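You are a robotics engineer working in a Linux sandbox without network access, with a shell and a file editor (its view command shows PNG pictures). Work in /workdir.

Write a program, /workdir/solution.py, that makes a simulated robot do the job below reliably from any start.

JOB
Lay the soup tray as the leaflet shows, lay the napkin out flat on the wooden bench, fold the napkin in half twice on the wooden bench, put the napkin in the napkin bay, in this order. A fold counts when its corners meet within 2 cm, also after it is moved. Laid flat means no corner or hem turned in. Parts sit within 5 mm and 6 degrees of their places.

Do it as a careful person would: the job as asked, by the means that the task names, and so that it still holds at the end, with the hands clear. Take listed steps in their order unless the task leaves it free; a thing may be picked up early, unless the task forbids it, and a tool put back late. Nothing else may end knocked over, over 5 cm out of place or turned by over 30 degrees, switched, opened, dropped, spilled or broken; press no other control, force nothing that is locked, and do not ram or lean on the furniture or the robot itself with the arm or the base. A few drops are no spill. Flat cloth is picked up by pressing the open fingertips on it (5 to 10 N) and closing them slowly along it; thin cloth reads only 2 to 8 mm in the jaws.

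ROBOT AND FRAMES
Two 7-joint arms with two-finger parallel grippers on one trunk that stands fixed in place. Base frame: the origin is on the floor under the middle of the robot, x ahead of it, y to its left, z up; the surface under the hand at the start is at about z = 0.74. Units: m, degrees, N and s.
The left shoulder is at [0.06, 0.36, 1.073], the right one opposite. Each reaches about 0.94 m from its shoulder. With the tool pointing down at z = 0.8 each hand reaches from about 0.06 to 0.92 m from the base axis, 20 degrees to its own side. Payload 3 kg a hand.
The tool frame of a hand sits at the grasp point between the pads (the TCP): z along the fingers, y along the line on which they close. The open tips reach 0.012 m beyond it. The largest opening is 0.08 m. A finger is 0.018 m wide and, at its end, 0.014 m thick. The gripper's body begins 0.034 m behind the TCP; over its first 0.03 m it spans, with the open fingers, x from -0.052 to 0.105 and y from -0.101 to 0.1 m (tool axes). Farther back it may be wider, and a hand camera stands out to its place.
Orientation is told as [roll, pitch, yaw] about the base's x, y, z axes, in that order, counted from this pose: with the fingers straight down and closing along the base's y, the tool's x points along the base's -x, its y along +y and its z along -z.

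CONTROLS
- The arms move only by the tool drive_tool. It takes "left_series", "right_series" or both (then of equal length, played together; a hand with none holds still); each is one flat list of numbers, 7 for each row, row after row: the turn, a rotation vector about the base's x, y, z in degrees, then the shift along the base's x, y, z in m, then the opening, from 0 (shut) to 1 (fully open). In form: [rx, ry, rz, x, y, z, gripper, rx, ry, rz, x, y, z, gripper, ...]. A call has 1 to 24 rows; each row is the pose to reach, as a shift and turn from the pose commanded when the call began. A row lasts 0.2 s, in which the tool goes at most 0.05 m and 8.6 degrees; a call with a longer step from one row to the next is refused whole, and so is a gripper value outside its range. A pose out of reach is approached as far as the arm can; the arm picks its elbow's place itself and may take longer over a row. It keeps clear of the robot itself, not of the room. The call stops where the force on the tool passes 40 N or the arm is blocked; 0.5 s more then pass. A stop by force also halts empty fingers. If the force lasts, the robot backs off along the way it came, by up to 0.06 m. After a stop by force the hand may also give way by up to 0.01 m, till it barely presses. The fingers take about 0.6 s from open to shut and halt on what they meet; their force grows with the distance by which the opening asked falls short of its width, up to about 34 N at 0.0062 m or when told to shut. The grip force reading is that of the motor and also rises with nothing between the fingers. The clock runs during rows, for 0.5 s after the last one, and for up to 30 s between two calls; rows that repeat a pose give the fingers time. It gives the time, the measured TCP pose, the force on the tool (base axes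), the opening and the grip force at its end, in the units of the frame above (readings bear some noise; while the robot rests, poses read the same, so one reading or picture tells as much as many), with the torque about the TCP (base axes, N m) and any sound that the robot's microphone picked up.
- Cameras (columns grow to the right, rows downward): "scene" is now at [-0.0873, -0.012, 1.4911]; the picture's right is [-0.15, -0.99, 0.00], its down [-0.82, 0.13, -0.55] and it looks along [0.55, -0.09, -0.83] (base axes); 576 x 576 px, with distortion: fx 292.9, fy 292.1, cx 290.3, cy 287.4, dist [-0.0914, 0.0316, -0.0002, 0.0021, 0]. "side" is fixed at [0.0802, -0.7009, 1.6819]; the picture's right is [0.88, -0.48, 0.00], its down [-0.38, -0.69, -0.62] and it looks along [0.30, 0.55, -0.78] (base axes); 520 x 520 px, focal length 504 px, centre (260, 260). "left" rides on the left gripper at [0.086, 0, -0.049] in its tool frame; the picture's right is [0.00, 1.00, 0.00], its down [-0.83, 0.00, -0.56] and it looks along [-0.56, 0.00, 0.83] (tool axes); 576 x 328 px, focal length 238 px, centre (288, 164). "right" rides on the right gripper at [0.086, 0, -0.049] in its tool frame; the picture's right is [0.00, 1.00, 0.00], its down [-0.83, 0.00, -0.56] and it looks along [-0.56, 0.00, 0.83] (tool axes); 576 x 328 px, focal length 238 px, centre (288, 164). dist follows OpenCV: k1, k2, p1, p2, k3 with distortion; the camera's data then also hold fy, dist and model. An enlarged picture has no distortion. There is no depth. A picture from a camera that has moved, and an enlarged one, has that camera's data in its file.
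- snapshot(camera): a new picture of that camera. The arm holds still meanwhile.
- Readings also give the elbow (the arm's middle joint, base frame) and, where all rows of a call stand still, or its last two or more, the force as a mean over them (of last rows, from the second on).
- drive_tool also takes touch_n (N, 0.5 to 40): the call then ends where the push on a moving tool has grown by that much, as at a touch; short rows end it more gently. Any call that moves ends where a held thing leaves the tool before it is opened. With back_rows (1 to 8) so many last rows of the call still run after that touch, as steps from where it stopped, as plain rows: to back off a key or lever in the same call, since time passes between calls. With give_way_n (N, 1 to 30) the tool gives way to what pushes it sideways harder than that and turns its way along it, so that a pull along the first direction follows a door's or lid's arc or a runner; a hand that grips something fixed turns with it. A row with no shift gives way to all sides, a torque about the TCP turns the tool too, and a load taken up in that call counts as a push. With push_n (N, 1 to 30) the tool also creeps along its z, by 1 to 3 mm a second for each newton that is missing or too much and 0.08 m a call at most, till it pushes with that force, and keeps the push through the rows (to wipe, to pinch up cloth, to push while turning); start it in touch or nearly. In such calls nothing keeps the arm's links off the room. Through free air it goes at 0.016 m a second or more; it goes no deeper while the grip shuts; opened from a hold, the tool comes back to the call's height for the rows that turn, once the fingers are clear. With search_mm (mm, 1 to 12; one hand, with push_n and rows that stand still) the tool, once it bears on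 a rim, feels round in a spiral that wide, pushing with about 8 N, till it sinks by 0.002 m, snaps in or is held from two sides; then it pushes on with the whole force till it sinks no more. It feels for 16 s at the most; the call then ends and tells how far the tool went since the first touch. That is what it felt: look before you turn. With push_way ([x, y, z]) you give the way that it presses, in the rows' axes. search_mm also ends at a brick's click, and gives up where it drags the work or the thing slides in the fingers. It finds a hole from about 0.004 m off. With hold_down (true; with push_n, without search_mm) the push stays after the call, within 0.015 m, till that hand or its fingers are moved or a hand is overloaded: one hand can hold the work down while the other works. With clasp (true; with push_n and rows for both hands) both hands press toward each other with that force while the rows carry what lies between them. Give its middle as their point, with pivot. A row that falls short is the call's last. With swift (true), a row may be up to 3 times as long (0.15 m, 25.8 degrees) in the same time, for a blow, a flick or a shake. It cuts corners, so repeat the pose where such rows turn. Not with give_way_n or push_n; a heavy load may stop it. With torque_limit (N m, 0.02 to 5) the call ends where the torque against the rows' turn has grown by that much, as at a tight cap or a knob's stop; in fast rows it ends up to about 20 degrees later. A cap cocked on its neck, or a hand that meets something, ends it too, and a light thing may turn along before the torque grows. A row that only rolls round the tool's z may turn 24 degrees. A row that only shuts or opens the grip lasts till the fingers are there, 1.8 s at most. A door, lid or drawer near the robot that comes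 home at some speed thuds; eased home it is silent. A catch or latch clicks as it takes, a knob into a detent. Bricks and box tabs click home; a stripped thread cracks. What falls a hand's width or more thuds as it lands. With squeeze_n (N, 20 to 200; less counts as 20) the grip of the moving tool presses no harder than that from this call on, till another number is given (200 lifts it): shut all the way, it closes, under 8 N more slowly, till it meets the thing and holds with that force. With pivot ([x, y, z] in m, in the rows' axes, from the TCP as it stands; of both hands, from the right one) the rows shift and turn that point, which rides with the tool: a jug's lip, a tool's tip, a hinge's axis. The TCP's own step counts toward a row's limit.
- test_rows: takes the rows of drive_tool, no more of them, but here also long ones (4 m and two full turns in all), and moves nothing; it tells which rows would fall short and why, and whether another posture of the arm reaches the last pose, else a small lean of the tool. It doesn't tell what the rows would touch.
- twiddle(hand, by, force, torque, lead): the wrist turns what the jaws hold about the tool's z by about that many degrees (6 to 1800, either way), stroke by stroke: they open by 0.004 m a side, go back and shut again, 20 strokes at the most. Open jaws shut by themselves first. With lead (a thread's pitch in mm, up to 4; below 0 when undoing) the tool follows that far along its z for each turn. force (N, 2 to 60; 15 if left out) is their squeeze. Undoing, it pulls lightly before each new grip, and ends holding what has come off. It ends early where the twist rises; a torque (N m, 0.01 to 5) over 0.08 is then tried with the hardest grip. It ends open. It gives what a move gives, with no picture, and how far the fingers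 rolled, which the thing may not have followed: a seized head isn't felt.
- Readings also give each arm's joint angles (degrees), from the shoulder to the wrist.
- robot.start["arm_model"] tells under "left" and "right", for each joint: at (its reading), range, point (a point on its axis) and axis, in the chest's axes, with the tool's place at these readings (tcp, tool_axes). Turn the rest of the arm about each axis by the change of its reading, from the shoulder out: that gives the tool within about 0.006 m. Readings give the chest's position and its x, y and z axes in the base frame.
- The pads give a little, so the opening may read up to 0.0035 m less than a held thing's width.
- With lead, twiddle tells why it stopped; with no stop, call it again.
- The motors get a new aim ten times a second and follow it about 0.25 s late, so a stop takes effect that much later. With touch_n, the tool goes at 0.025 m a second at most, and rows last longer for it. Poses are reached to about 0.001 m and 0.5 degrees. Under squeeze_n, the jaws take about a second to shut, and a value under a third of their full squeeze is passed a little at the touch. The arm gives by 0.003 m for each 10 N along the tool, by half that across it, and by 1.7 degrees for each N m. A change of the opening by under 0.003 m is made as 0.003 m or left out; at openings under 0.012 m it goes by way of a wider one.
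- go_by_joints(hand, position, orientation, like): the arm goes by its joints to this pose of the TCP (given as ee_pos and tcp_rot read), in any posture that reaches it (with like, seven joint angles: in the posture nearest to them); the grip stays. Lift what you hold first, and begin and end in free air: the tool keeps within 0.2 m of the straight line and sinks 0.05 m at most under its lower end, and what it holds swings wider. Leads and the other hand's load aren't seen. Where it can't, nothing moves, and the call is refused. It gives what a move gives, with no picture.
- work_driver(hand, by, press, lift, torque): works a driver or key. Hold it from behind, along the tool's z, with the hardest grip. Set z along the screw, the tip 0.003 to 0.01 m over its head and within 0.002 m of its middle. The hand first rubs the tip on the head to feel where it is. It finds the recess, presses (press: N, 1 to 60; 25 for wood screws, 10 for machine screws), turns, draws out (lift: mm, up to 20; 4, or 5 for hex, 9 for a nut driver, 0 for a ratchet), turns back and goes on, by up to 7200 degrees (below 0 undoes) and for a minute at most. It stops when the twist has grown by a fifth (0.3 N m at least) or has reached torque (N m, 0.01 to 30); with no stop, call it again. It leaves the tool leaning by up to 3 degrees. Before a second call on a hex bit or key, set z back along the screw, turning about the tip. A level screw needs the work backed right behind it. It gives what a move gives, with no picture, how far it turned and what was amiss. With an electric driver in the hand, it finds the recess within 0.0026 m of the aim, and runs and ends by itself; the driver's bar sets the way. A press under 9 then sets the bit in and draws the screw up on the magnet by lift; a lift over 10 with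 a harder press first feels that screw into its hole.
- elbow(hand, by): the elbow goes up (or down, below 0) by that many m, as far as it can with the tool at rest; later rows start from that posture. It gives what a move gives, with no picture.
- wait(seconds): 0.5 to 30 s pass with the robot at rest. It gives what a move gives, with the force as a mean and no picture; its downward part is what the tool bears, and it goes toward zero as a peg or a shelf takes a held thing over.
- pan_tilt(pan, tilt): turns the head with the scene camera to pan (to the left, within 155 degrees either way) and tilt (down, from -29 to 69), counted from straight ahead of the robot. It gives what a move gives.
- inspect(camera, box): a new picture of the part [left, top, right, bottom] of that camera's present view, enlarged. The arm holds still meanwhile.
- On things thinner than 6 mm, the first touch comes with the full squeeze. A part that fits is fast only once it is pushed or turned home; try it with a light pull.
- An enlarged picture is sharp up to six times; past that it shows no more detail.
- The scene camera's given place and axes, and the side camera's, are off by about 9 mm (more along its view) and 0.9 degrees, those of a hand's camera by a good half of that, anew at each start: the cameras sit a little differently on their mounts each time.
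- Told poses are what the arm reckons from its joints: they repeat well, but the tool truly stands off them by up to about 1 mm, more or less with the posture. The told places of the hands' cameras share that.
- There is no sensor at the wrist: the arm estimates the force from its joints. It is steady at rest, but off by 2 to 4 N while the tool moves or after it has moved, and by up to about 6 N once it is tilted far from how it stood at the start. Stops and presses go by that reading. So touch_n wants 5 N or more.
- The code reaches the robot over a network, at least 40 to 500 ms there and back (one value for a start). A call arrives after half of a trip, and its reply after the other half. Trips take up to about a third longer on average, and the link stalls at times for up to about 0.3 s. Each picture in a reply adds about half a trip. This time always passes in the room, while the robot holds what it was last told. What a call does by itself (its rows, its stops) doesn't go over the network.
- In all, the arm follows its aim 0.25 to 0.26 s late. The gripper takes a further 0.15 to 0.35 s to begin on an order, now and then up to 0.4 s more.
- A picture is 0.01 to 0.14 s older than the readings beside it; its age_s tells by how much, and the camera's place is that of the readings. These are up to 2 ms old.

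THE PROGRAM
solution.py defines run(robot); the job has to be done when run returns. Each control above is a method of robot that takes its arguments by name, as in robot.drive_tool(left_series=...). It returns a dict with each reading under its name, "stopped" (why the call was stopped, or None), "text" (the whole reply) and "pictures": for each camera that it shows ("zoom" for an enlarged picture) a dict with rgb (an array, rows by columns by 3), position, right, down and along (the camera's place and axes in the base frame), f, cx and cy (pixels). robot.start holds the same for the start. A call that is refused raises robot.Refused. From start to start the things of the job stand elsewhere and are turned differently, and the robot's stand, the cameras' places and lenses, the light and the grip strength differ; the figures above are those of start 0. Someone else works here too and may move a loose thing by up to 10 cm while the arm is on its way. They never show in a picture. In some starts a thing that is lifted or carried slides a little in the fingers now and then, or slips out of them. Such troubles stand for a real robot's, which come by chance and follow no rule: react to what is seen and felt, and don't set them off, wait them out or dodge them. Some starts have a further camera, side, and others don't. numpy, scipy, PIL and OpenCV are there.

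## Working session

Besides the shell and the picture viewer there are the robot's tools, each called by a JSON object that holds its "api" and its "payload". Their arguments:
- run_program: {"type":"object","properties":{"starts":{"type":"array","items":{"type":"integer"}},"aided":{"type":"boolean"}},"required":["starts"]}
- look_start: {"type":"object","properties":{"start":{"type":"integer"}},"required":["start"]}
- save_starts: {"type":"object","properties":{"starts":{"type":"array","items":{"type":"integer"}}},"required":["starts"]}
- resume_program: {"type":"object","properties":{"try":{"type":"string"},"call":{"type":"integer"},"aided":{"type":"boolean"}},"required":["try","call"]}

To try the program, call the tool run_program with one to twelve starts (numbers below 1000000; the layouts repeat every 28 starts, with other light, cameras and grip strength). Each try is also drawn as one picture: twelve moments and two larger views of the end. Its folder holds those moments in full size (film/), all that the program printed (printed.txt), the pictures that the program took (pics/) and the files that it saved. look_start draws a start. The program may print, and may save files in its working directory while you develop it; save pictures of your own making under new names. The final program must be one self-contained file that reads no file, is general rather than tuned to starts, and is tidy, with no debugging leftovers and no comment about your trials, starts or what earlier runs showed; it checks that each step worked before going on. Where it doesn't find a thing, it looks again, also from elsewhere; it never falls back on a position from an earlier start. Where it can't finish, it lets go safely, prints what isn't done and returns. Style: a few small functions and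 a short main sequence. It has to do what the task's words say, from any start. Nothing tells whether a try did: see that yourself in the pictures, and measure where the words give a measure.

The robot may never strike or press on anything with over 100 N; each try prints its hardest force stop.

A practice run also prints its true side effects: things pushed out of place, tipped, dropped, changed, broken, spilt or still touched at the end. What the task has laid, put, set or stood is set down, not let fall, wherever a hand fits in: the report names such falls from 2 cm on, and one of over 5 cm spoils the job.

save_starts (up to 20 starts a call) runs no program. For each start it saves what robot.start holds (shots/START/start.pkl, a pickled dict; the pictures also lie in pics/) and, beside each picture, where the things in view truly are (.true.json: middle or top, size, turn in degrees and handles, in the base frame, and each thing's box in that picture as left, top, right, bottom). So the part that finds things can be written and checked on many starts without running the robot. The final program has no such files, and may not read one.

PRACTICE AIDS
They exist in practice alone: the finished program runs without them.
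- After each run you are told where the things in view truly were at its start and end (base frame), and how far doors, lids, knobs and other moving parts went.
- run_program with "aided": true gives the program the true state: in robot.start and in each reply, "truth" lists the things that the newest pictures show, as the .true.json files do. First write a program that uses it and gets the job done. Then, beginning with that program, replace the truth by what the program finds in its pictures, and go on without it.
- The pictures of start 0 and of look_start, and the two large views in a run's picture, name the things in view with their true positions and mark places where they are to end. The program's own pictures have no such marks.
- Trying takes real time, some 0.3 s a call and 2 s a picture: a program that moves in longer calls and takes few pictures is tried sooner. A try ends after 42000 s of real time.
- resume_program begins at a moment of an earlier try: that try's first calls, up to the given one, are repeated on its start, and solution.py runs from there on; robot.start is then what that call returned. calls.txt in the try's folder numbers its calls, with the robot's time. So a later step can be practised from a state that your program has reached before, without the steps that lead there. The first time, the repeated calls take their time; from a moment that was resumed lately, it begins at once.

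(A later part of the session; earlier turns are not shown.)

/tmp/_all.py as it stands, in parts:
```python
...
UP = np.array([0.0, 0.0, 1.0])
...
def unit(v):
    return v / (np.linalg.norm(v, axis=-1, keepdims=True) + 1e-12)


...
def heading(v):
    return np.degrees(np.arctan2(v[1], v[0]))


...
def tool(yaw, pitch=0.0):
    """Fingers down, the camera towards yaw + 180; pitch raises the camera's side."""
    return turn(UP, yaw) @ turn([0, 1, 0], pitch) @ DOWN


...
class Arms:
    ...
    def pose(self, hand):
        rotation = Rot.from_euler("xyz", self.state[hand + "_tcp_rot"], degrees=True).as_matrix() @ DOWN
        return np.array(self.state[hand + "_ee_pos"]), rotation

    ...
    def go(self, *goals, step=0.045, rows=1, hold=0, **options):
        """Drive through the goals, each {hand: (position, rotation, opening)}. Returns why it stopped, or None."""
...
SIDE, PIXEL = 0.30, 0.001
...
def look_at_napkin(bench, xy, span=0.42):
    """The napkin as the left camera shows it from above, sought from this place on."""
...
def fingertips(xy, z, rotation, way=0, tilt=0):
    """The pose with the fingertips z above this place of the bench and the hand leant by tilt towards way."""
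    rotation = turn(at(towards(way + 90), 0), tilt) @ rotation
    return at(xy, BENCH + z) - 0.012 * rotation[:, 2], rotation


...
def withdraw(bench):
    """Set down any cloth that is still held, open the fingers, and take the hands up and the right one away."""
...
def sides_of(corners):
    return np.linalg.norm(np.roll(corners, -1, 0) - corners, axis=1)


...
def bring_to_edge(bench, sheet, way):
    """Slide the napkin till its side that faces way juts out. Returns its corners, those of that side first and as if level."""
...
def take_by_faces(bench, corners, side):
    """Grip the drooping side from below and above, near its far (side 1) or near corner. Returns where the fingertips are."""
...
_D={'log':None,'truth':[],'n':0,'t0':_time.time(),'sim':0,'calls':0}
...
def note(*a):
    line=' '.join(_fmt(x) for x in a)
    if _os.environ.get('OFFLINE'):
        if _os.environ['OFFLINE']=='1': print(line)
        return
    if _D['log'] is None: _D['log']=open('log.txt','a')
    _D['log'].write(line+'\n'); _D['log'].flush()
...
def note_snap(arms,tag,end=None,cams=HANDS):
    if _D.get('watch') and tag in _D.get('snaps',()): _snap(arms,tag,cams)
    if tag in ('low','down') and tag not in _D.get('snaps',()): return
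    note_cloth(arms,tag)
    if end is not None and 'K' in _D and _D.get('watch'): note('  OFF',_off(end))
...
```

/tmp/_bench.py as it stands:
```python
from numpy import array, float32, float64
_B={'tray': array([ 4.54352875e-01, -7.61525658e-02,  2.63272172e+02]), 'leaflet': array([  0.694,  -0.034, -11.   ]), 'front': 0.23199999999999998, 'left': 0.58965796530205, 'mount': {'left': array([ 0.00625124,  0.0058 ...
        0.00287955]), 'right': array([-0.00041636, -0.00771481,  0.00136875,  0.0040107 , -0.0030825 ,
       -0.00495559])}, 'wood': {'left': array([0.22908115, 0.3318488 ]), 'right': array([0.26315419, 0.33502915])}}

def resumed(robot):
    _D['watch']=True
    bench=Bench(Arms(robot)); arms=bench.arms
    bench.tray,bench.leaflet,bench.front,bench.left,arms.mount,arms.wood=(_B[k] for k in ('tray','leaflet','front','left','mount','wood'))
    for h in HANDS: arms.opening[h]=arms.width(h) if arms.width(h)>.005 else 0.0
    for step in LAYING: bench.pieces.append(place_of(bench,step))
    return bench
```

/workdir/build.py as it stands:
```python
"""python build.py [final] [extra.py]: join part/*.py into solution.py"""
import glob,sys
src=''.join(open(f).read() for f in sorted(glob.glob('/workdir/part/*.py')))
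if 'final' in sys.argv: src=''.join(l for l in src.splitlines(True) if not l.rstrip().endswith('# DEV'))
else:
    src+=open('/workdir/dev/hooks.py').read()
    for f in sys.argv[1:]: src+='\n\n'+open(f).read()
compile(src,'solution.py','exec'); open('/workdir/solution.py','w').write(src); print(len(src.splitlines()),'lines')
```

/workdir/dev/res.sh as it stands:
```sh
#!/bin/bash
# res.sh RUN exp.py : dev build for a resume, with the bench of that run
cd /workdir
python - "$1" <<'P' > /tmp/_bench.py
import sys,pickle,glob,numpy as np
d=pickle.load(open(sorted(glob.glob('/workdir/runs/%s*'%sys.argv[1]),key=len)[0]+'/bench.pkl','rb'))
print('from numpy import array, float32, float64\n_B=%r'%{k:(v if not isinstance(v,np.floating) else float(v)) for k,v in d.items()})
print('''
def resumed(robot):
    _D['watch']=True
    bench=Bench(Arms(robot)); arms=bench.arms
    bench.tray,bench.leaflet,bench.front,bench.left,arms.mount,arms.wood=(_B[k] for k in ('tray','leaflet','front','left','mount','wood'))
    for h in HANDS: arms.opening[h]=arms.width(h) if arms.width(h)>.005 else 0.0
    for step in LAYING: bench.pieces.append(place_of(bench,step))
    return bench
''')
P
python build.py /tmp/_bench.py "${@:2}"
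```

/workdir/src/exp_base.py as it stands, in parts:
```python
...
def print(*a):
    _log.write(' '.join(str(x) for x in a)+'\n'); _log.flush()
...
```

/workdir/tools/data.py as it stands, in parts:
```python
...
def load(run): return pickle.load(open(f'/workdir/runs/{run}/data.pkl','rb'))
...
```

{"api": "run_program", "payload": {"starts": [0,1,2,3,4,5,6,7,8,9], "aided": true}}

```text
start 0: the program ran to its end; ended at 24 s after 323 calls; force stops 0; side effects: none; picture: runs/061_start0/film.png
truly, at the start (base frame, m): soup tray middle [0.437, -0.112, 0.751], turned 179.0 degrees; straw bowl stand middle [0.308, -0.379, 0.762], turned -90.0 degrees; clay soup bowl middle [0.313, -0.507, 0.781], turned -90.0 degrees; soup bowl lid middle [0.423, -0.463, 0.771], turned -90.0 degrees; sauce dish middle [0.555, -0.424, 0.767], turned -90.0 degrees; sauce dish middle [0.556, -0.514, 0.767], turned -90.0 degrees; sauce dish middle [0.459, -0.584, 0.762], turned 88.0 degrees; cork coaster middle [0.414, -0.359, 0.757], turned -90.0 degrees; red clay tumbler middle [0.498, -0.358, 0.786], turned -90.0 degrees; salt shaker middle [0.662, -0.369, 0.769], turned -43.0 degrees; napkin middle [0.795, 0.342, 0.754], its own corners [[0.754, 0.314, 0.741], [0.715, 0.382, 0.741], [0.784, 0.447, 0.75], [0.878, 0.253, 0.741]], 35% lying open; wooden bench top [0.63, -0.1, 0.74], turned -90.0 degrees; napkin bay top [0.499, -0.066, 0.746], turned 179.0 degrees; tray leaflet middle [0.782, -0.052, 0.873], turned -92.0 degrees; table ware board middle [0.42, -0.445, 0.745], turned -90.0 degrees
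truly, at the end (base frame, m): soup tray middle [0.437, -0.112, 0.751], turned 179.0 degrees; straw bowl stand middle [0.308, -0.379, 0.762], turned -90.0 degrees; clay soup bowl middle [0.313, -0.507, 0.781], turned -90.0 degrees; soup bowl lid middle [0.423, -0.463, 0.771], turned -90.0 degrees; sauce dish middle [0.555, -0.424, 0.767], turned -90.0 degrees; sauce dish middle [0.556, -0.514, 0.767], turned -90.0 degrees; sauce dish middle [0.459, -0.584, 0.762], turned 88.0 degrees; cork coaster middle [0.414, -0.359, 0.757], turned -90.0 degrees; red clay tumbler middle [0.498, -0.358, 0.786], turned -90.0 degrees; salt shaker middle [0.662, -0.369, 0.769], turned -43.0 degrees; napkin middle [0.795, 0.342, 0.754], its own corners [[0.754, 0.314, 0.741], [0.715, 0.382, 0.741], [0.784, 0.447, 0.75], [0.878, 0.253, 0.741]], 35% lying open; wooden bench top [0.63, -0.1, 0.74], turned -90.0 degrees; napkin bay top [0.499, -0.066, 0.746], turned 179.0 degrees; tray leaflet middle [0.782, -0.052, 0.873], turned -92.0 degrees; table ware board middle [0.42, -0.445, 0.745], turned -90.0 degrees

start 1: the program ran to its end; ended at 86 s after 375 calls; force stops 0; side effects: none; picture: runs/061_start1/film.png
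truly, at the start (base frame, m): soup tray middle [0.436, -0.153, 0.751], turned -178.0 degrees; straw bowl stand middle [0.281, -0.448, 0.762], turned -131.0 degrees; clay soup bowl middle [0.294, -0.688, 0.777], turned -140.0 degrees; soup bowl lid middle [0.443, -0.563, 0.771], turned -90.0 degrees; sauce dish middle [0.644, -0.555, 0.757], turned 13.0 degrees; sauce dish middle [0.577, -0.662, 0.767], turned 66.0 degrees; sauce dish middle [0.498, -0.635, 0.767], turned -90.0 degrees; cork coaster middle [0.43, -0.409, 0.754], turned 9.0 degrees; red clay tumbler middle [0.518, -0.459, 0.786], turned -90.0 degrees; salt shaker middle [0.656, -0.468, 0.769], turned -126.0 degrees; napkin middle [0.785, 0.268, 0.756], its own corners [[0.752, 0.24, 0.741], [0.739, 0.266, 0.772], [0.724, 0.328, 0.741], [0.876, 0.213, 0.741]], 28% lying open; wooden bench top [0.63, -0.2, 0.74], turned -90.0 degrees; napkin bay top [0.497, -0.105, 0.746], turned -178.0 degrees; tray leaflet middle [0.78, -0.171, 0.873], turned -90.0 degrees; table ware board middle [0.44, -0.545, 0.745], turned -90.0 degrees
truly, at the end (base frame, m): soup tray middle [0.436, -0.153, 0.751], turned -178.0 degrees; straw bowl stand middle [0.281, -0.448, 0.762], turned -131.0 degrees; clay soup bowl middle [0.294, -0.688, 0.777], turned -140.0 degrees; soup bowl lid middle [0.443, -0.563, 0.771], turned -90.0 degrees; sauce dish middle [0.644, -0.555, 0.757], turned 13.0 degrees; sauce dish middle [0.577, -0.662, 0.767], turned 66.0 degrees; sauce dish middle [0.498, -0.635, 0.767], turned -90.0 degrees; cork coaster middle [0.43, -0.409, 0.754], turned 9.0 degrees; red clay tumbler middle [0.518, -0.459, 0.786], turned -90.0 degrees; salt shaker middle [0.656, -0.468, 0.769], turned -126.0 degrees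; napkin middle [0.785, 0.268, 0.756], its own corners [[0.752, 0.24, 0.741], [0.739, 0.266, 0.772], [0.724, 0.328, 0.741], [0.876, 0.213, 0.741]], 28% lying open; wooden bench top [0.63, -0.2, 0.74], turned -90.0 degrees; napkin bay top [0.497, -0.105, 0.746], turned -178.0 degrees; tray leaflet middle [0.78, -0.171, 0.873], turned -90.0 degrees

start 2: the program ran to its end; ended at 27 s after 401 calls; force stops 0; side effects: none; picture: runs/061_start2/film.png
truly, at the start (base frame, m): soup tray middle [0.454, -0.131, 0.751], turned -90.0 degrees; straw bowl stand middle [0.386, -0.369, 0.762], turned -91.0 degrees; clay soup bowl middle [0.362, -0.5, 0.781], turned 9.0 degrees; soup bowl lid middle [0.499, -0.456, 0.771], turned -91.0 degrees; sauce dish middle [0.632, -0.421, 0.767], turned -91.0 degrees; sauce dish middle [0.598, -0.49, 0.767], turned 99.0 degrees; sauce dish middle [0.475, -0.571, 0.763], turned -171.0 degrees; cork coaster middle [0.493, -0.351, 0.757], turned -91.0 degrees; red clay tumbler middle [0.577, -0.353, 0.786], turned -91.0 degrees; salt shaker middle [0.714, -0.437, 0.769], turned 73.0 degrees; napkin middle [0.806, 0.385, 0.757], its own corners [[0.781, 0.355, 0.741], [0.749, 0.398, 0.771], [0.765, 0.471, 0.751], [0.897, 0.318, 0.741]], 29% lying open; wooden bench top [0.68, -0.1, 0.74], turned -90.0 degrees; napkin bay top [0.407, -0.069, 0.746], turned -90.0 degrees; tray leaflet middle [0.765, 0.02, 0.873], turned -96.0 degrees; table ware board middle [0.497, -0.438, 0.745], turned -91.0 degrees
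truly, at the end (base frame, m): soup tray middle [0.454, -0.131, 0.751], turned -90.0 degrees; straw bowl stand middle [0.386, -0.369, 0.762], turned -91.0 degrees; clay soup bowl middle [0.362, -0.5, 0.781], turned 9.0 degrees; soup bowl lid middle [0.499, -0.456, 0.771], turned -91.0 degrees; sauce dish middle [0.632, -0.421, 0.767], turned -91.0 degrees; sauce dish middle [0.598, -0.49, 0.767], turned 99.0 degrees; sauce dish middle [0.475, -0.571, 0.763], turned -171.0 degrees; cork coaster middle [0.493, -0.351, 0.757], turned -91.0 degrees; red clay tumbler middle [0.577, -0.353, 0.786], turned -91.0 degrees; salt shaker middle [0.714, -0.437, 0.769], turned 73.0 degrees; napkin middle [0.806, 0.385, 0.757], its own corners [[0.781, 0.355, 0.741], [0.749, 0.398, 0.771], [0.765, 0.471, 0.751], [0.897, 0.318, 0.741]], 29% lying open; wooden bench top [0.68, -0.1, 0.74], turned -90.0 degrees; napkin bay top [0.407, -0.069, 0.746], turned -90.0 degrees; tray leaflet middle [0.765, 0.02, 0.873], turned -96.0 degrees

start 3: the program ran to its end; ended at 45 s after 405 calls; force stops 0; side effects: none; picture: runs/061_start3/film.png
truly, at the start (base frame, m): soup tray middle [0.492, -0.069, 0.751], turned -87.0 degrees; straw bowl stand middle [0.356, -0.434, 0.762], turned 20.0 degrees; clay soup bowl middle [0.339, -0.6, 0.781], turned -91.0 degrees; soup bowl lid middle [0.493, -0.513, 0.771], turned -90.0 degrees; sauce dish middle [0.715, -0.531, 0.757], turned -73.0 degrees; sauce dish middle [0.625, -0.565, 0.767], turned -90.0 degrees; sauce dish middle [0.548, -0.585, 0.767], turned -90.0 degrees; cork coaster middle [0.484, -0.409, 0.757], turned -90.0 degrees; red clay tumbler middle [0.7, -0.407, 0.776], turned 179.0 degrees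; salt shaker middle [0.556, -0.427, 0.779], turned 12.0 degrees; napkin middle [0.81, 0.344, 0.754], its own corners [[0.778, 0.307, 0.741], [0.721, 0.362, 0.741], [0.821, 0.453, 0.741], [0.91, 0.265, 0.741]], 38% lying open; wooden bench top [0.68, -0.15, 0.74], turned -90.0 degrees; napkin bay top [0.442, -0.009, 0.746], turned -87.0 degrees; table ware board middle [0.49, -0.495, 0.745], turned -90.0 degrees; tray leaflet middle [0.817, -0.114, 0.873], turned -82.0 degrees
truly, at the end (base frame, m): soup tray middle [0.492, -0.069, 0.751], turned -87.0 degrees; straw bowl stand middle [0.356, -0.434, 0.762], turned 20.0 degrees; clay soup bowl middle [0.339, -0.6, 0.781], turned -91.0 degrees; soup bowl lid middle [0.493, -0.513, 0.771], turned -90.0 degrees; sauce dish middle [0.715, -0.531, 0.757], turned -73.0 degrees; sauce dish middle [0.625, -0.565, 0.767], turned -90.0 degrees; sauce dish middle [0.548, -0.585, 0.767], turned -90.0 degrees; cork coaster middle [0.484, -0.409, 0.757], turned -90.0 degrees; red clay tumbler middle [0.7, -0.407, 0.776], turned 179.0 degrees; salt shaker middle [0.556, -0.427, 0.779], turned 12.0 degrees; napkin middle [0.81, 0.344, 0.754], its own corners [[0.778, 0.307, 0.741], [0.721, 0.362, 0.741], [0.821, 0.453, 0.741], [0.91, 0.265, 0.741]], 38% lying open; wooden bench top [0.68, -0.15, 0.74], turned -90.0 degrees; napkin bay top [0.442, -0.009, 0.746], turned -87.0 degrees; tray leaflet middle [0.817, -0.114, 0.873], turned -82.0 degrees

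start 4: the program ran to its end; ended at 78 s after 401 calls; force stops 0; side effects: none; picture: runs/061_start4/film.png
truly, at the start (base frame, m): soup tray middle [0.407, -0.07, 0.751], turned -90.0 degrees; straw bowl stand middle [0.328, -0.379, 0.762], turned -90.0 degrees; clay soup bowl middle [0.306, -0.55, 0.781], turned -68.0 degrees; soup bowl lid middle [0.443, -0.463, 0.771], turned -90.0 degrees; sauce dish middle [0.556, -0.407, 0.767], turned 140.0 degrees; sauce dish middle [0.575, -0.515, 0.767], turned -90.0 degrees; sauce dish middle [0.447, -0.589, 0.757], turned -46.0 degrees; cork coaster middle [0.434, -0.359, 0.757], turned -90.0 degrees; red clay tumbler middle [0.669, -0.376, 0.776], turned 114.0 degrees; salt shaker middle [0.671, -0.511, 0.769], turned -133.0 degrees; napkin middle [0.813, 0.383, 0.757], its own corners [[0.787, 0.36, 0.741], [0.762, 0.388, 0.758], [0.759, 0.452, 0.742], [0.905, 0.324, 0.741]], 28% lying open; wooden bench top [0.63, -0.1, 0.74], turned -90.0 degrees; napkin bay top [0.361, -0.008, 0.746], turned -90.0 degrees; tray leaflet middle [0.731, -0.099, 0.873], turned -91.0 degrees; table ware board middle [0.44, -0.445, 0.745], turned -90.0 degrees
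truly, at the end (base frame, m): soup tray middle [0.407, -0.07, 0.751], turned -90.0 degrees; straw bowl stand middle [0.328, -0.379, 0.762], turned -90.0 degrees; clay soup bowl middle [0.306, -0.55, 0.781], turned -68.0 degrees; soup bowl lid middle [0.443, -0.463, 0.771], turned -90.0 degrees; sauce dish middle [0.556, -0.407, 0.767], turned 140.0 degrees; sauce dish middle [0.575, -0.515, 0.767], turned -90.0 degrees; sauce dish middle [0.447, -0.589, 0.757], turned -46.0 degrees; cork coaster middle [0.434, -0.359, 0.757], turned -90.0 degrees; red clay tumbler middle [0.669, -0.376, 0.776], turned 114.0 degrees; salt shaker middle [0.671, -0.511, 0.769], turned -133.0 degrees; napkin middle [0.813, 0.383, 0.757], its own corners [[0.787, 0.36, 0.741], [0.762, 0.388, 0.758], [0.759, 0.452, 0.742], [0.905, 0.324, 0.741]], 28% lying open; wooden bench top [0.63, -0.1, 0.74], turned -90.0 degrees; napkin bay top [0.361, -0.008, 0.746], turned -90.0 degrees; tray leaflet middle [0.731, -0.099, 0.873], turned -91.0 degrees

start 5: the program ran to its end; ended at 177 s after 387 calls; force stops 0; side effects: none; picture: runs/061_start5/film.png
truly, at the start (base frame, m): soup tray middle [0.422, -0.096, 0.751], turned -95.0 degrees; straw bowl stand middle [0.294, -0.4, 0.762], turned 126.0 degrees; clay soup bowl middle [0.288, -0.564, 0.781], turned -72.0 degrees; soup bowl lid middle [0.443, -0.463, 0.771], turned -90.0 degrees; sauce dish middle [0.658, -0.497, 0.757], turned -161.0 degrees; sauce dish middle [0.572, -0.581, 0.762], turned 173.0 degrees; sauce dish middle [0.392, -0.589, 0.763], turned 172.0 degrees; cork coaster middle [0.459, -0.348, 0.757], turned 71.0 degrees; red clay tumbler middle [0.584, -0.498, 0.786], turned -1.0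 degrees; salt shaker middle [0.671, -0.373, 0.769], turned 136.0 degrees; napkin middle [0.798, 0.344, 0.754], its own corners [[0.763, 0.317, 0.741], [0.714, 0.378, 0.742], [0.771, 0.426, 0.744], [0.888, 0.259, 0.741]], 34% lying open; wooden bench top [0.63, -0.1, 0.74], turned -90.0 degrees; napkin bay top [0.381, -0.03, 0.746], turned -95.0 degrees; tray leaflet middle [0.706, -0.007, 0.873], turned -91.0 degrees; table ware board middle [0.44, -0.445, 0.745], turned -90.0 degrees
truly, at the end (base frame, m): soup tray middle [0.422, -0.096, 0.751], turned -95.0 degrees; straw bowl stand middle [0.294, -0.4, 0.762], turned 126.0 degrees; clay soup bowl middle [0.288, -0.564, 0.781], turned -72.0 degrees; soup bowl lid middle [0.443, -0.463, 0.771], turned -90.0 degrees; sauce dish middle [0.658, -0.497, 0.757], turned -161.0 degrees; sauce dish middle [0.572, -0.581, 0.762], turned 173.0 degrees; sauce dish middle [0.392, -0.589, 0.763], turned 172.0 degrees; cork coaster middle [0.459, -0.348, 0.757], turned 71.0 degrees; red clay tumbler middle [0.584, -0.498, 0.786], turned -1.0 degrees; salt shaker middle [0.671, -0.373, 0.769], turned 136.0 degrees; napkin middle [0.798, 0.344, 0.754], its own corners [[0.763, 0.317, 0.741], [0.714, 0.378, 0.742], [0.771, 0.426, 0.744], [0.888, 0.259, 0.741]], 34% lying open; wooden bench top [0.63, -0.1, 0.74], turned -90.0 degrees; napkin bay top [0.381, -0.03, 0.746], turned -95.0 degrees; tray leaflet middle [0.706, -0.007, 0.873], turned -91.0 degrees

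start 6: the program ran to its end; ended at 34 s after 359 calls; force stops 0; side effects: none; picture: runs/061_start6/film.png
truly, at the start (base frame, m): soup tray middle [0.454, -0.077, 0.751], turned -97.0 degrees; straw bowl stand middle [0.269, -0.413, 0.762], turned -96.0 degrees; clay soup bowl middle [0.304, -0.546, 0.781], turned -171.0 degrees; soup bowl lid middle [0.432, -0.456, 0.771], turned -88.0 degrees; sauce dish middle [0.563, -0.413, 0.767], turned -88.0 degrees; sauce dish middle [0.541, -0.547, 0.767], turned -50.0 degrees; sauce dish middle [0.429, -0.552, 0.767], turned -81.0 degrees; cork coaster middle [0.42, -0.352, 0.757], turned -88.0 degrees; red clay tumbler middle [0.504, -0.349, 0.786], turned -88.0 degrees; salt shaker middle [0.664, -0.412, 0.769], turned 148.0 degrees; napkin middle [0.834, 0.411, 0.758], its own corners [[0.805, 0.379, 0.741], [0.777, 0.456, 0.78], [0.783, 0.482, 0.741], [0.909, 0.354, 0.741]], 26% lying open; wooden bench top [0.63, -0.1, 0.74], turned -90.0 degrees; napkin bay top [0.414, -0.01, 0.746], turned -97.0 degrees; tray leaflet middle [0.785, -0.052, 0.873], turned -101.0 degrees; table ware board middle [0.429, -0.438, 0.745], turned -88.0 degrees
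truly, at the end (base frame, m): soup tray middle [0.454, -0.077, 0.751], turned -97.0 degrees; straw bowl stand middle [0.269, -0.413, 0.762], turned -96.0 degrees; clay soup bowl middle [0.304, -0.546, 0.781], turned -171.0 degrees; soup bowl lid middle [0.432, -0.456, 0.771], turned -88.0 degrees; sauce dish middle [0.563, -0.413, 0.767], turned -88.0 degrees; sauce dish middle [0.541, -0.547, 0.767], turned -50.0 degrees; sauce dish middle [0.429, -0.552, 0.767], turned -81.0 degrees; cork coaster middle [0.42, -0.352, 0.757], turned -88.0 degrees; red clay tumbler middle [0.504, -0.349, 0.786], turned -88.0 degrees; salt shaker middle [0.664, -0.412, 0.769], turned 148.0 degrees; napkin middle [0.834, 0.411, 0.758], its own corners [[0.805, 0.379, 0.741], [0.777, 0.456, 0.78], [0.783, 0.482, 0.741], [0.909, 0.354, 0.741]], 26% lying open; wooden bench top [0.63, -0.1, 0.74], turned -90.0 degrees; napkin bay top [0.414, -0.01, 0.746], turned -97.0 degrees; tray leaflet middle [0.785, -0.052, 0.873], turned -101.0 degrees

start 7: the program ran to its end; ended at 134 s after 315 calls; force stops 0; side effects: none; picture: runs/061_start7/film.png
truly, at the start (base frame, m): soup tray middle [0.43, -0.229, 0.751], turned 174.0 degrees; straw bowl stand middle [0.281, -0.474, 0.762], turned -120.0 degrees; clay soup bowl middle [0.307, -0.649, 0.781], turned 22.0 degrees; soup bowl lid middle [0.443, -0.563, 0.771], turned -90.0 degrees; sauce dish middle [0.636, -0.483, 0.757], turned 121.0 degrees; sauce dish middle [0.575, -0.615, 0.767], turned -90.0 degrees; sauce dish middle [0.498, -0.635, 0.767], turned -90.0 degrees; cork coaster middle [0.407, -0.458, 0.757], turned 45.0 degrees; red clay tumbler middle [0.518, -0.459, 0.786], turned -90.0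 degrees; salt shaker middle [0.671, -0.554, 0.769], turned 79.0 degrees; napkin middle [0.759, 0.253, 0.754], its own corners [[0.721, 0.243, 0.741], [0.693, 0.318, 0.745], [0.721, 0.322, 0.746], [0.822, 0.145, 0.741]], 29% lying open; wooden bench top [0.63, -0.2, 0.74], turned -90.0 degrees; napkin bay top [0.497, -0.188, 0.746], turned 174.0 degrees; table ware board middle [0.44, -0.545, 0.745], turned -90.0 degrees; tray leaflet middle [0.753, -0.102, 0.873], turned -92.0 degrees
truly, at the end (base frame, m): soup tray middle [0.43, -0.229, 0.751], turned 174.0 degrees; straw bowl stand middle [0.281, -0.474, 0.762], turned -120.0 degrees; clay soup bowl middle [0.307, -0.649, 0.781], turned 22.0 degrees; soup bowl lid middle [0.443, -0.563, 0.771], turned -90.0 degrees; sauce dish middle [0.636, -0.483, 0.757], turned 121.0 degrees; sauce dish middle [0.575, -0.615, 0.767], turned -90.0 degrees; sauce dish middle [0.498, -0.635, 0.767], turned -90.0 degrees; cork coaster middle [0.407, -0.458, 0.757], turned 45.0 degrees; red clay tumbler middle [0.518, -0.459, 0.786], turned -90.0 degrees; salt shaker middle [0.671, -0.554, 0.769], turned 79.0 degrees; napkin middle [0.759, 0.253, 0.754], its own corners [[0.721, 0.243, 0.741], [0.693, 0.318, 0.745], [0.721, 0.322, 0.746], [0.822, 0.145, 0.741]], 29% lying open; wooden bench top [0.63, -0.2, 0.74], turned -90.0 degrees; napkin bay top [0.497, -0.188, 0.746], turned 174.0 degrees; tray leaflet middle [0.753, -0.102, 0.873], turned -92.0 degrees

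start 8: the program ran to its end; ended at 66 s after 245 calls; force stops 0; side effects: none; picture: runs/061_start8/film.png
truly, at the start (base frame, m): soup tray middle [0.478, -0.122, 0.751], turned -167.0 degrees; straw bowl stand middle [0.329, -0.405, 0.762], turned -114.0 degrees; clay soup bowl middle [0.34, -0.584, 0.781], turned -5.0 degrees; soup bowl lid middle [0.498, -0.514, 0.771], turned -88.0 degrees; sauce dish middle [0.628, -0.471, 0.767], turned -88.0 degrees; sauce dish middle [0.628, -0.597, 0.767], turned -100.0 degrees; sauce dish middle [0.501, -0.641, 0.757], turned -31.0 degrees; cork coaster middle [0.485, -0.411, 0.757], turned -88.0 degrees; red clay tumbler middle [0.731, -0.447, 0.776], turned -75.0 degrees; salt shaker middle [0.707, -0.519, 0.769], turned 130.0 degrees; napkin middle [0.857, 0.318, 0.756], its own corners [[0.837, 0.279, 0.741], [0.77, 0.302, 0.751], [0.793, 0.372, 0.743], [0.972, 0.29, 0.741]], 32% lying open; wooden bench top [0.68, -0.15, 0.74], turned -90.0 degrees; napkin bay top [0.528, -0.062, 0.746], turned -167.0 degrees; table ware board middle [0.494, -0.497, 0.745], turned -88.0 degrees; tray leaflet middle [0.835, -0.112, 0.873], turned -94.0 degrees
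truly, at the end (base frame, m): soup tray middle [0.478, -0.122, 0.751], turned -167.0 degrees; straw bowl stand middle [0.329, -0.405, 0.762], turned -114.0 degrees; clay soup bowl middle [0.34, -0.584, 0.781], turned -5.0 degrees; soup bowl lid middle [0.498, -0.514, 0.771], turned -88.0 degrees; sauce dish middle [0.628, -0.471, 0.767], turned -88.0 degrees; sauce dish middle [0.628, -0.597, 0.767], turned -100.0 degrees; sauce dish middle [0.501, -0.641, 0.757], turned -31.0 degrees; cork coaster middle [0.485, -0.411, 0.757], turned -88.0 degrees; red clay tumbler middle [0.731, -0.447, 0.776], turned -75.0 degrees; salt shaker middle [0.707, -0.519, 0.769], turned 130.0 degrees; napkin middle [0.857, 0.318, 0.756], its own corners [[0.837, 0.279, 0.741], [0.77, 0.302, 0.751], [0.793, 0.372, 0.743], [0.972, 0.29, 0.741]], 32% lying open; wooden bench top [0.68, -0.15, 0.74], turned -90.0 degrees; napkin bay top [0.528, -0.062, 0.746], turned -167.0 degrees; tray leaflet middle [0.835, -0.112, 0.873], turned -94.0 degrees

start 9: the program ran to its end; ended at 73 s after 191 calls; force stops 0; side effects: none; picture: runs/061_start9/film.png
truly, at the start (base frame, m): soup tray middle [0.44, -0.137, 0.751], turned -97.0 degrees; straw bowl stand middle [0.312, -0.435, 0.762], turned -87.0 degrees; clay soup bowl middle [0.31, -0.578, 0.781], turned 7.0 degrees; soup bowl lid middle [0.43, -0.513, 0.771], turned -87.0 degrees; sauce dish middle [0.676, -0.409, 0.757], turned -25.0 degrees; sauce dish middle [0.565, -0.559, 0.767], turned -87.0 degrees; sauce dish middle [0.527, -0.636, 0.757], turned 91.0 degrees; cork coaster middle [0.413, -0.392, 0.757], turned 9.0 degrees; red clay tumbler middle [0.5, -0.406, 0.786], turned -87.0 degrees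; salt shaker middle [0.652, -0.532, 0.769], turned -150.0 degrees; napkin middle [0.764, 0.347, 0.755], its own corners [[0.748, 0.305, 0.741], [0.681, 0.322, 0.751], [0.699, 0.392, 0.759], [0.873, 0.307, 0.741]], 29% lying open; wooden bench top [0.63, -0.15, 0.74], turned -90.0 degrees; napkin bay top [0.401, -0.069, 0.746], turned -97.0 degrees; tray leaflet middle [0.75, -0.097, 0.873], turned -83.0 degrees; table ware board middle [0.427, -0.495, 0.745], turned -87.0 degrees
truly, at the end (base frame, m): soup tray middle [0.44, -0.137, 0.751], turned -97.0 degrees; straw bowl stand middle [0.312, -0.435, 0.762], turned -87.0 degrees; clay soup bowl middle [0.31, -0.578, 0.781], turned 7.0 degrees; soup bowl lid middle [0.43, -0.513, 0.771], turned -87.0 degrees; sauce dish middle [0.676, -0.409, 0.757], turned -25.0 degrees; sauce dish middle [0.565, -0.559, 0.767], turned -87.0 degrees; sauce dish middle [0.527, -0.636, 0.757], turned 91.0 degrees; cork coaster middle [0.413, -0.392, 0.757], turned 9.0 degrees; red clay tumbler middle [0.5, -0.406, 0.786], turned -87.0 degrees; salt shaker middle [0.652, -0.532, 0.769], turned -150.0 degrees; napkin middle [0.764, 0.347, 0.755], its own corners [[0.748, 0.305, 0.741], [0.681, 0.322, 0.751], [0.699, 0.392, 0.759], [0.873, 0.307, 0.741]], 29% lying open; wooden bench top [0.63, -0.15, 0.74], turned -90.0 degrees; napkin bay top [0.401, -0.069, 0.746], turned -97.0 degrees; tray leaflet middle [0.75, -0.097, 0.873], turned -83.0 degrees
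```

```bash
cd /workdir; grep -h "^ok" runs/061_start*/log.txt | tr '\n' ' '; cat > dev/t16.py <<'EOF'
import pickle,glob,re,numpy as np
R={}
for f in glob.glob('/workdir/runs/061_start*/res.pkl'):
    for line,half,x,y,a,b in pickle.load(open(f,'rb')): R[line,half,round(x,2),round(y,2)]=(a,b)
def code(t):
    if t.startswith('every'): return '.'
    h='right hand' in t.split('would')[0]
    c='A' if 'other arm' in t else 'S' if 'stretched' in t else 'B' if 'body' in t else 'J'
    return c if h else c.lower()
if __name__=='__main__':
  xs=np.arange(0.32,0.75,0.06).round(2); ys=np.arange(0.14,0.55,0.06).round(2)
  for half in (0.06,0.085,0.11,0.14):
    print('half',half,' (rows y=.14...5; cols x=.32...74; hi|lo)')
    lines=(-10,10,30,50,70,90,110,130,150,170)
    print('     '+''.join('%-19d'%l for l in lines))
    for y in ys:
        print('%.2f '%y+''.join('|'.join(''.join(code(R[l,half,x,y][k]) if (l,half,x,y) in R else '#' for x in xs) for k in (0,1))+'  ' for l in lines))
EOF
python dev/t16.py
```

```text
ok True False ok True True ok True True ok True True ok True True ok True True ok True True ok True True ok True True ok True True half 0.06  (rows y=.14...5; cols x=.32...74; hi|lo)
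     -10                10                 30                 50                 70                 90                 110                130                150                170                
0.14 .....AAA|.....aaa  .......A|.......a  ........|........  ........|........  ........|........  ........|........  ........|a......S  ........|bj....SS  a......#|aa....S#  ....aaa#|aa...SA#  
0.20 ....AAAA|....aaaa  ......AA|.......a  ........|......AA  ........|........  ........|........  ........|.......S  ........|a......S  .......#|b.....S#  a......#|a....SS#  ....aa##|aaa.SS##  
0.26 ....AAAA|...aaaAa  ........|.......a  ......A.|.....AAS  ........|.......S  ........|.......S  ........|.......S  .......#|a.....S#  .......#|bb...SS#  ......##|ab..SS##  aa...###|aAaSS###  
0.32 aaA..AA#|a.aaaaa#  .......#|a.....S#  ........|......SS  ........|......SS  .......#|......S#  .......#|......S#  .......#|j....SS#  ......##|bb..SS##  .....###|ab.SS###  .a..####|aaaS####  
0.38 aA..A###|a.aSA###  A.....##|aa..SS##  ......##|.....S##  .......#|.....SS#  ......##|.....S##  ......##|.....S##  .....###|....S###  .....###|j..SS###  ....####|abSS####  a..#####|aaS#####  
0.44 AA.#####|aaS#####  A...####|aaSS####  .....###|a..SS###  .....###|....S###  .....###|....S###  .....###|...SS###  ....####|..SS####  ...#####|.SS#####  ..######|ss######  a#######|a#######  
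0.50 ########|########  A.######|aa######  A..#####|aSa#####  ...#####|ASS#####  ....####|.SSS####  ...#####|.SS#####  ...#####|SSS#####  ..######|SS######  ########|########  ########|########  
half 0.085  (rows y=.14...5; cols x=.32...74; hi|lo)
     -10                10                 30                 50                 70                 90                 110                130                150                170                
0.14 ....AAAA|....aaaa  ......AA|.......a  ........|........  ........|........  ........|........  ........|........  ........|a......S  ........|j.....SS  .......#|a.....S#  ...aaa##|aa.aaa##  
0.20 ....AAAA|....aaaa  ......AA|......aa  ........|........  ........|........  ........|........  ........|........  ........|a......S  .......#|ba....S#  ......##|aa...S##  a...aa##|aaa.Sa##  
0.26 a..AAaAA|...AaaAa  ........|.......a  ........|........  ........|........  ........|........  ........|.......S  .......#|a.....S#  .......#|ba...SS#  ......##|jb..SS##  aa...###|aAaSS###  
0.32 a.A.AAA#|aaaaaAA#  ........|......Sa  ........|.......S  ........|.......S  ........|.......S  .......#|......S#  .......#|j....SS#  ......##|jj..SS##  .....###|bb.SS###  aa..####|aaSS####  
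0.38 aA.AAA##|aaSAAa##  aA.....#|aa..SSa#  .......#|......S#  .......#|......S#  .......#|......S#  .......#|.....SS#  ......##|j...SS##  .....###|b..SS###  ....####|bbSS####  ...#####|asS#####  
0.44 AAA#####|aaa#####  AA...###|aaSSS###  ......##|aa..SS##  ......##|....SS##  ......##|....SS##  .....###|....S###  .....###|...SS###  ....####|bSSS####  ..######|ss######  a#######|a#######  
0.50 ########|########  AA.#####|aaa#####  A...####|aaSS####  ....####|a.SS####  ....####|...S####  ....####|..SS####  ...#####|.SS#####  ..######|SS######  .#######|S#######  ########|########  
half 0.11  (rows y=.14...5; cols x=.32...74; hi|lo)
     -10                10                 30                 50                 70                 90                 110                130                150                170                
0.14 ....AAAA|.....aaa  .......A|.......a  ........|.......s  ........|........  ........|........  ........|........  ........|.......S  ........|a.....SS  .......#|aa....S#  .....a##|.....S##  
0.20 ....AAAA|A...aaaa  ......AA|.......a  ........|........  ........|........  ........|........  ........|........  ........|.......S  .......#|jj....S#  ......##|ab...S##  a....###|aaa.S###  
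0.26 aa.AAAAA|a..aaaAa  ........|.......s  ........|........  ........|........  ........|........  ........|.......S  ........|a.....SS  .......#|jb...SS#  ......##|bb..SS##  a....###|baaSS###  
0.32 aaa..AA#|.aaa.AA#  A.......|A......s  ........|B......S  ........|........  ........|.......S  ........|......SS  .......#|.....SS#  ......##|jj..SS##  .....###|bb.SS###  a...####|a.SS####  
0.38 aA..AA##|.aaSAA##  aA.....#|aAa..SS#  A.......|B.....SS  ........|.......S  ........|......SS  .......#|.....SS#  ......##|j...SS##  .....###|b..SS###  ....####|bbSS####  ..######|as######  
0.44 aAAA####|aaaA####  AA...###|aaaSS###  A.....##|aaa..S##  .......#|.....SS#  ......##|.....S##  ......##|....SS##  .....###|...SS###  ....####|..SS####  ..######|sS######  a#######|a#######  
0.50 ########|########  AA.#####|aaa#####  A....###|aaSSS###  .....###|A..SS###  .....###|...SS###  .....###|...SS###  ....####|..SS####  ..######|SS######  .#######|s#######  ########|########  
half 0.14  (rows y=.14...5; cols x=.32...74; hi|lo)
     -10                10                 30                 50                 70                 90                 110                130                150                170                
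0.14 ......A#|......a#  .......#|.......#  ........|.......s  ........|........  ........|........  ........|........  ........|.......S  ........|j.....SS  .......#|a....SS#  ......##|a...SS##  
0.20 A.....A#|......a#  ........|.......s  ........|.......s  ........|........  ........|........  ........|........  ........|.......S  .......#|j.....S#  ......##|j....S##  .....###|aa..S###  
0.26 AAA....A|aB.....s  ........|B......s  ........|.......s  ........|........  ........|........  ........|........  ........|......SS  .......#|b....SS#  .....###|bb..S###  ....####|ba.S####  
0.32 AaA.....|aaA..SSa  A.......|BB.....s  ........|B......s  ........|........  ........|........  ........|.......S  .......#|......S#  ......##|a...SS##  ....####|jb.S####  ...#####|jaS#####  
0.38 AAa...##|aaaaSS##  aAA.....|aB....Sa  A.......|B......s  ........|B......S  ........|.......S  .......#|......S#  ......##|.....S##  .....###|...SS###  ...#####|aSS#####  ..######|ss######  
0.44 AAAA####|aaaA####  aAA...##|aaaSSS##  A......#|a....SS#  .......#|B.....S#  .......#|......S#  ......##|.....S##  .....###|....S###  ....####|..SS####  ..######|sS######  ########|########  
0.50 ########|########  aaAa####|aaaa####  AA....##|aa.SSS##  ......##|a...SS##  ......##|....SS##  .....###|....S###  ....####|..SS####  ...#####|SSS#####  .#######|S#######  ########|########  
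```

```bash
cd /workdir; ls -d runs/05[5-9]*; head -3 runs/058_start6/calls.txt | cut -c1-200; wc -l runs/05[6-9]_start6/calls.txt; tail -22 runs/058_start6/calls.txt | cut -c1-80 | head -8; sed -n 1,24p dev/exp/prim3.py | cut -c1-220
```

```text
runs/055_start6
runs/056_start6
runs/057_start6
runs/058_start6
runs/059_start6
1 2.3 s drive_tool
2 4.7 s drive_tool
3 14.6 s drive_tool
  137 runs/056_start6/calls.txt
  139 runs/057_start6/calls.txt
  135 runs/058_start6/calls.txt
  176 runs/059_start6/calls.txt
  587 total
114 194.9 s drive_tool
115 197.0 s drive_tool
116 197.1 s snapshot
117 197.2 s snapshot
118 200.0 s drive_tool
119 200.1 s snapshot
120 200.2 s snapshot
121 202.5 s drive_tool
def slide(bench,xy,to,yaw=0,spin=0,o=0.06,push=6):
    arms=bench.arms
    hover(bench,{'left':(at(xy,BENCH+0.026),tool(yaw))},o)
    arms.go({'left':()},rows=7,push_n=push)
    z=arms.pose('left')[0][2]; snap(arms,'slide0',[])
    n=int(max(distance(xy,to)/0.012,abs(spin)/4))+1
    arms.go({'left':(at(to,z),tool(yaw+spin))},rows=n,hold=2,push_n=push)
    snap(arms,'slide1',['left'])
    arms.go({'left':(at(to,z+0.06),tool(yaw+spin))},rows=3)
def tipped(xy,z,tilt,way=90,yaw=0):
    """fingertips at (xy,z); the hand's body leans by tilt towards way"""
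    R=turn(at(towards(way+90),0),tilt)@tool(yaw)
    return at(xy,BENCH+z)-0.012*R[:,2],R
def face_grip(bench,x,tilt=60):
    arms=bench.arms; y=bench.left+0.005
    def jaws(out,z,o):
        t=np.radians(tilt)
        return {'left':(*tipped((x,y+out-o/2*np.cos(t)),z+o/2*np.sin(t),tilt),o)}
    bench.travel('left',*tipped((x,y+0.06),0.10,tilt),0.07)
    arms.go(jaws(0.06,-0.034,0.07),jaws(0,-0.034,0.07),step=0.03,hold=1)
    snap(arms,'edge',['left'])
    arms.go(jaws(0,-0.002,0.04),jaws(0,0.0,0.008),rows=4); arms.shut(['left'])
    snap(arms,'face',['left'])
    return np.array([x,y])
```

```bash
cd /workdir; cat > dev/exp/e62.py <<'EOF'
def flip2(bench,corners,side,h,tilt,short,mode):
    arms=bench.arms
    start, back = take_by_faces(bench, corners, side), unit((corners[:1:-1] - corners[:2]).sum(0))
    way, radius = heading(back), (corners.mean(0) - start) @ back
    note('radius',radius,way,start)
    def over(run, z, tilt, opening=0.0):
        return {"left": (*fingertips(start + run * back, z, tool(way + 90), way, tilt), opening)}
    end=2*radius-short
    arc=[(0.08*radius,0.02,-56),(0.5*radius,0.56*radius,-30),(radius,radius-0.012,0),(1.5*radius,0.66*radius,30),(end,h,tilt)]
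    arms.go(*(over(*a) for a in arc),step=0.02,hold=1)
    note_snap(arms,'turned',None,['left'])
    arms.go(over(end,h,tilt,0.014),rows=3,hold=2)
    note_snap(arms,'open',None,['left'])
    s,c=np.sin(np.radians(tilt)),np.cos(np.radians(tilt))
    if mode==0: arms.go(over(end+0.04*s,h+0.04*c,tilt,0.014),step=0.012,hold=1)
    else: arms.go(over(end+0.045,h,tilt,0.014),step=0.012,hold=1)
    note_snap(arms,'gone',None,['left'])
    withdraw(bench)
    q=look_at_napkin(bench,corners.mean(0)+SIDE/4*back,0.26)
    note('quarter',sides_of(q.corners(90)),q.share)
def run(robot):
    bench=resumed(robot); arms=bench.arms; _D['snaps']=('face','turned','open','gone')
    arms.go({'left':(arms.pose('left')[0]+0.05*UP,)})
    strip=look_at_napkin(bench,np.array([0.54,0.46]),0.33)
    corners=bring_to_edge(bench,strip,90)
    flip2(bench,corners,1,0.035,40,0.016,1)
EOF
dev/res.sh 050_start6 dev/exp/e62.py
```

```text
1851 lines
Traceback (most recent call last):
  File "<stdin>", line 2, in <module>
FileNotFoundError: [Errno 2] No such file or directory: '/workdir/runs/050_start6/bench.pkl'
```

{"api": "resume_program", "payload": {"try": "057_start6", "call": 108, "aided": true}}

```text
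start 6: the program crashed; ended at 185 s after 0 calls; force stops 4, the hardest at 62 N; side effects: none; picture: runs/062_start6/film.png
truly, at the start (base frame, m): soup tray middle [0.454, -0.077, 0.751], turned -97.0 degrees; straw bowl stand middle [0.269, -0.413, 0.762], turned -96.0 degrees; clay soup bowl middle [0.304, -0.546, 0.781], turned -171.0 degrees; soup bowl lid middle [0.432, -0.456, 0.771], turned -88.0 degrees; sauce dish middle [0.563, -0.413, 0.767], turned -88.0 degrees; sauce dish middle [0.541, -0.547, 0.767], turned -50.0 degrees; sauce dish middle [0.429, -0.552, 0.767], turned -81.0 degrees; cork coaster middle [0.42, -0.352, 0.757], turned -88.0 degrees; red clay tumbler middle [0.504, -0.349, 0.786], turned -88.0 degrees; salt shaker middle [0.664, -0.412, 0.769], turned 148.0 degrees; napkin middle [0.834, 0.411, 0.758], its own corners [[0.805, 0.379, 0.741], [0.777, 0.456, 0.78], [0.783, 0.482, 0.741], [0.909, 0.354, 0.741]], 26% lying open; wooden bench top [0.63, -0.1, 0.74], turned -90.0 degrees; napkin bay top [0.414, -0.01, 0.746], turned -97.0 degrees; tray leaflet middle [0.785, -0.052, 0.873], turned -101.0 degrees; table ware board middle [0.429, -0.438, 0.745], turned -88.0 degrees
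truly, at the end (base frame, m): soup tray middle [0.454, -0.077, 0.751], turned -97.0 degrees; straw bowl stand middle [0.269, -0.413, 0.762], turned -96.0 degrees; clay soup bowl middle [0.304, -0.546, 0.781], turned -171.0 degrees; soup bowl lid middle [0.432, -0.456, 0.771], turned -88.0 degrees; sauce dish middle [0.563, -0.413, 0.767], turned -88.0 degrees; sauce dish middle [0.541, -0.547, 0.767], turned -50.0 degrees; sauce dish middle [0.429, -0.552, 0.767], turned -81.0 degrees; cork coaster middle [0.42, -0.352, 0.757], turned -88.0 degrees; red clay tumbler middle [0.504, -0.349, 0.786], turned -88.0 degrees; salt shaker middle [0.664, -0.412, 0.769], turned 148.0 degrees; napkin middle [0.546, 0.465, 0.742], its own corners [[0.594, 0.312, 0.743], [0.617, 0.318, 0.747], [0.618, 0.61, 0.725], [0.618, 0.61, 0.734]], 47% lying open; wooden bench top [0.63, -0.1, 0.74], turned -90.0 degrees; napkin bay top [0.414, -0.01, 0.746], turned -97.0 degrees; table ware board middle [0.429, -0.438, 0.745], turned -88.0 degrees
Traceback (most recent call last):
  File "solution.py", line 1847, in run
    bench=resumed(robot); arms=bench.arms; _D['snaps']=('face','turned','open','gone')
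          ^^^^^^^
NameError: name 'resumed' is not defined
```

```bash
cd /workdir; ls runs/*_start6/bench.pkl; dev/res.sh $(ls runs/*_start6/bench.pkl | tail -1 | cut -d/ -f2) dev/exp/e62.py; grep -c "def resumed" solution.py
```

```text
runs/044_start6/bench.pkl
runs/046_start6/bench.pkl
runs/047_start6/bench.pkl
runs/060_start6/bench.pkl
1864 lines
1
```

{"api": "resume_program", "payload": {"try": "057_start6", "call": 108, "aided": true}}

```text
start 6: the program ran to its end; ended at 221 s after 29 calls; force stops 0; side effects: none; picture: runs/063_start6/film.png
truly, at the start (base frame, m): soup tray middle [0.454, -0.077, 0.751], turned -97.0 degrees; straw bowl stand middle [0.269, -0.413, 0.762], turned -96.0 degrees; clay soup bowl middle [0.304, -0.546, 0.781], turned -171.0 degrees; soup bowl lid middle [0.432, -0.456, 0.771], turned -88.0 degrees; sauce dish middle [0.563, -0.413, 0.767], turned -88.0 degrees; sauce dish middle [0.541, -0.547, 0.767], turned -50.0 degrees; sauce dish middle [0.429, -0.552, 0.767], turned -81.0 degrees; cork coaster middle [0.42, -0.352, 0.757], turned -88.0 degrees; red clay tumbler middle [0.504, -0.349, 0.786], turned -88.0 degrees; salt shaker middle [0.664, -0.412, 0.769], turned 148.0 degrees; napkin middle [0.834, 0.411, 0.758], its own corners [[0.805, 0.379, 0.741], [0.777, 0.456, 0.78], [0.783, 0.482, 0.741], [0.909, 0.354, 0.741]], 26% lying open; wooden bench top [0.63, -0.1, 0.74], turned -90.0 degrees; napkin bay top [0.414, -0.01, 0.746], turned -97.0 degrees; tray leaflet middle [0.785, -0.052, 0.873], turned -101.0 degrees; table ware board middle [0.429, -0.438, 0.745], turned -88.0 degrees
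truly, at the end (base frame, m): soup tray middle [0.454, -0.077, 0.751], turned -97.0 degrees; straw bowl stand middle [0.269, -0.413, 0.762], turned -96.0 degrees; clay soup bowl middle [0.304, -0.546, 0.781], turned -171.0 degrees; soup bowl lid middle [0.432, -0.456, 0.771], turned -88.0 degrees; sauce dish middle [0.563, -0.413, 0.767], turned -88.0 degrees; sauce dish middle [0.541, -0.547, 0.767], turned -50.0 degrees; sauce dish middle [0.429, -0.552, 0.767], turned -81.0 degrees; cork coaster middle [0.42, -0.352, 0.757], turned -88.0 degrees; red clay tumbler middle [0.504, -0.349, 0.786], turned -88.0 degrees; salt shaker middle [0.664, -0.412, 0.769], turned 148.0 degrees; napkin middle [0.558, 0.397, 0.749], its own corners [[0.591, 0.316, 0.741], [0.616, 0.325, 0.741], [0.684, 0.431, 0.741], [0.61, 0.298, 0.763]], 31% lying open; wooden bench top [0.63, -0.1, 0.74], turned -90.0 degrees; napkin bay top [0.414, -0.01, 0.746], turned -97.0 degrees; table ware board middle [0.429, -0.438, 0.745], turned -88.0 degrees
```

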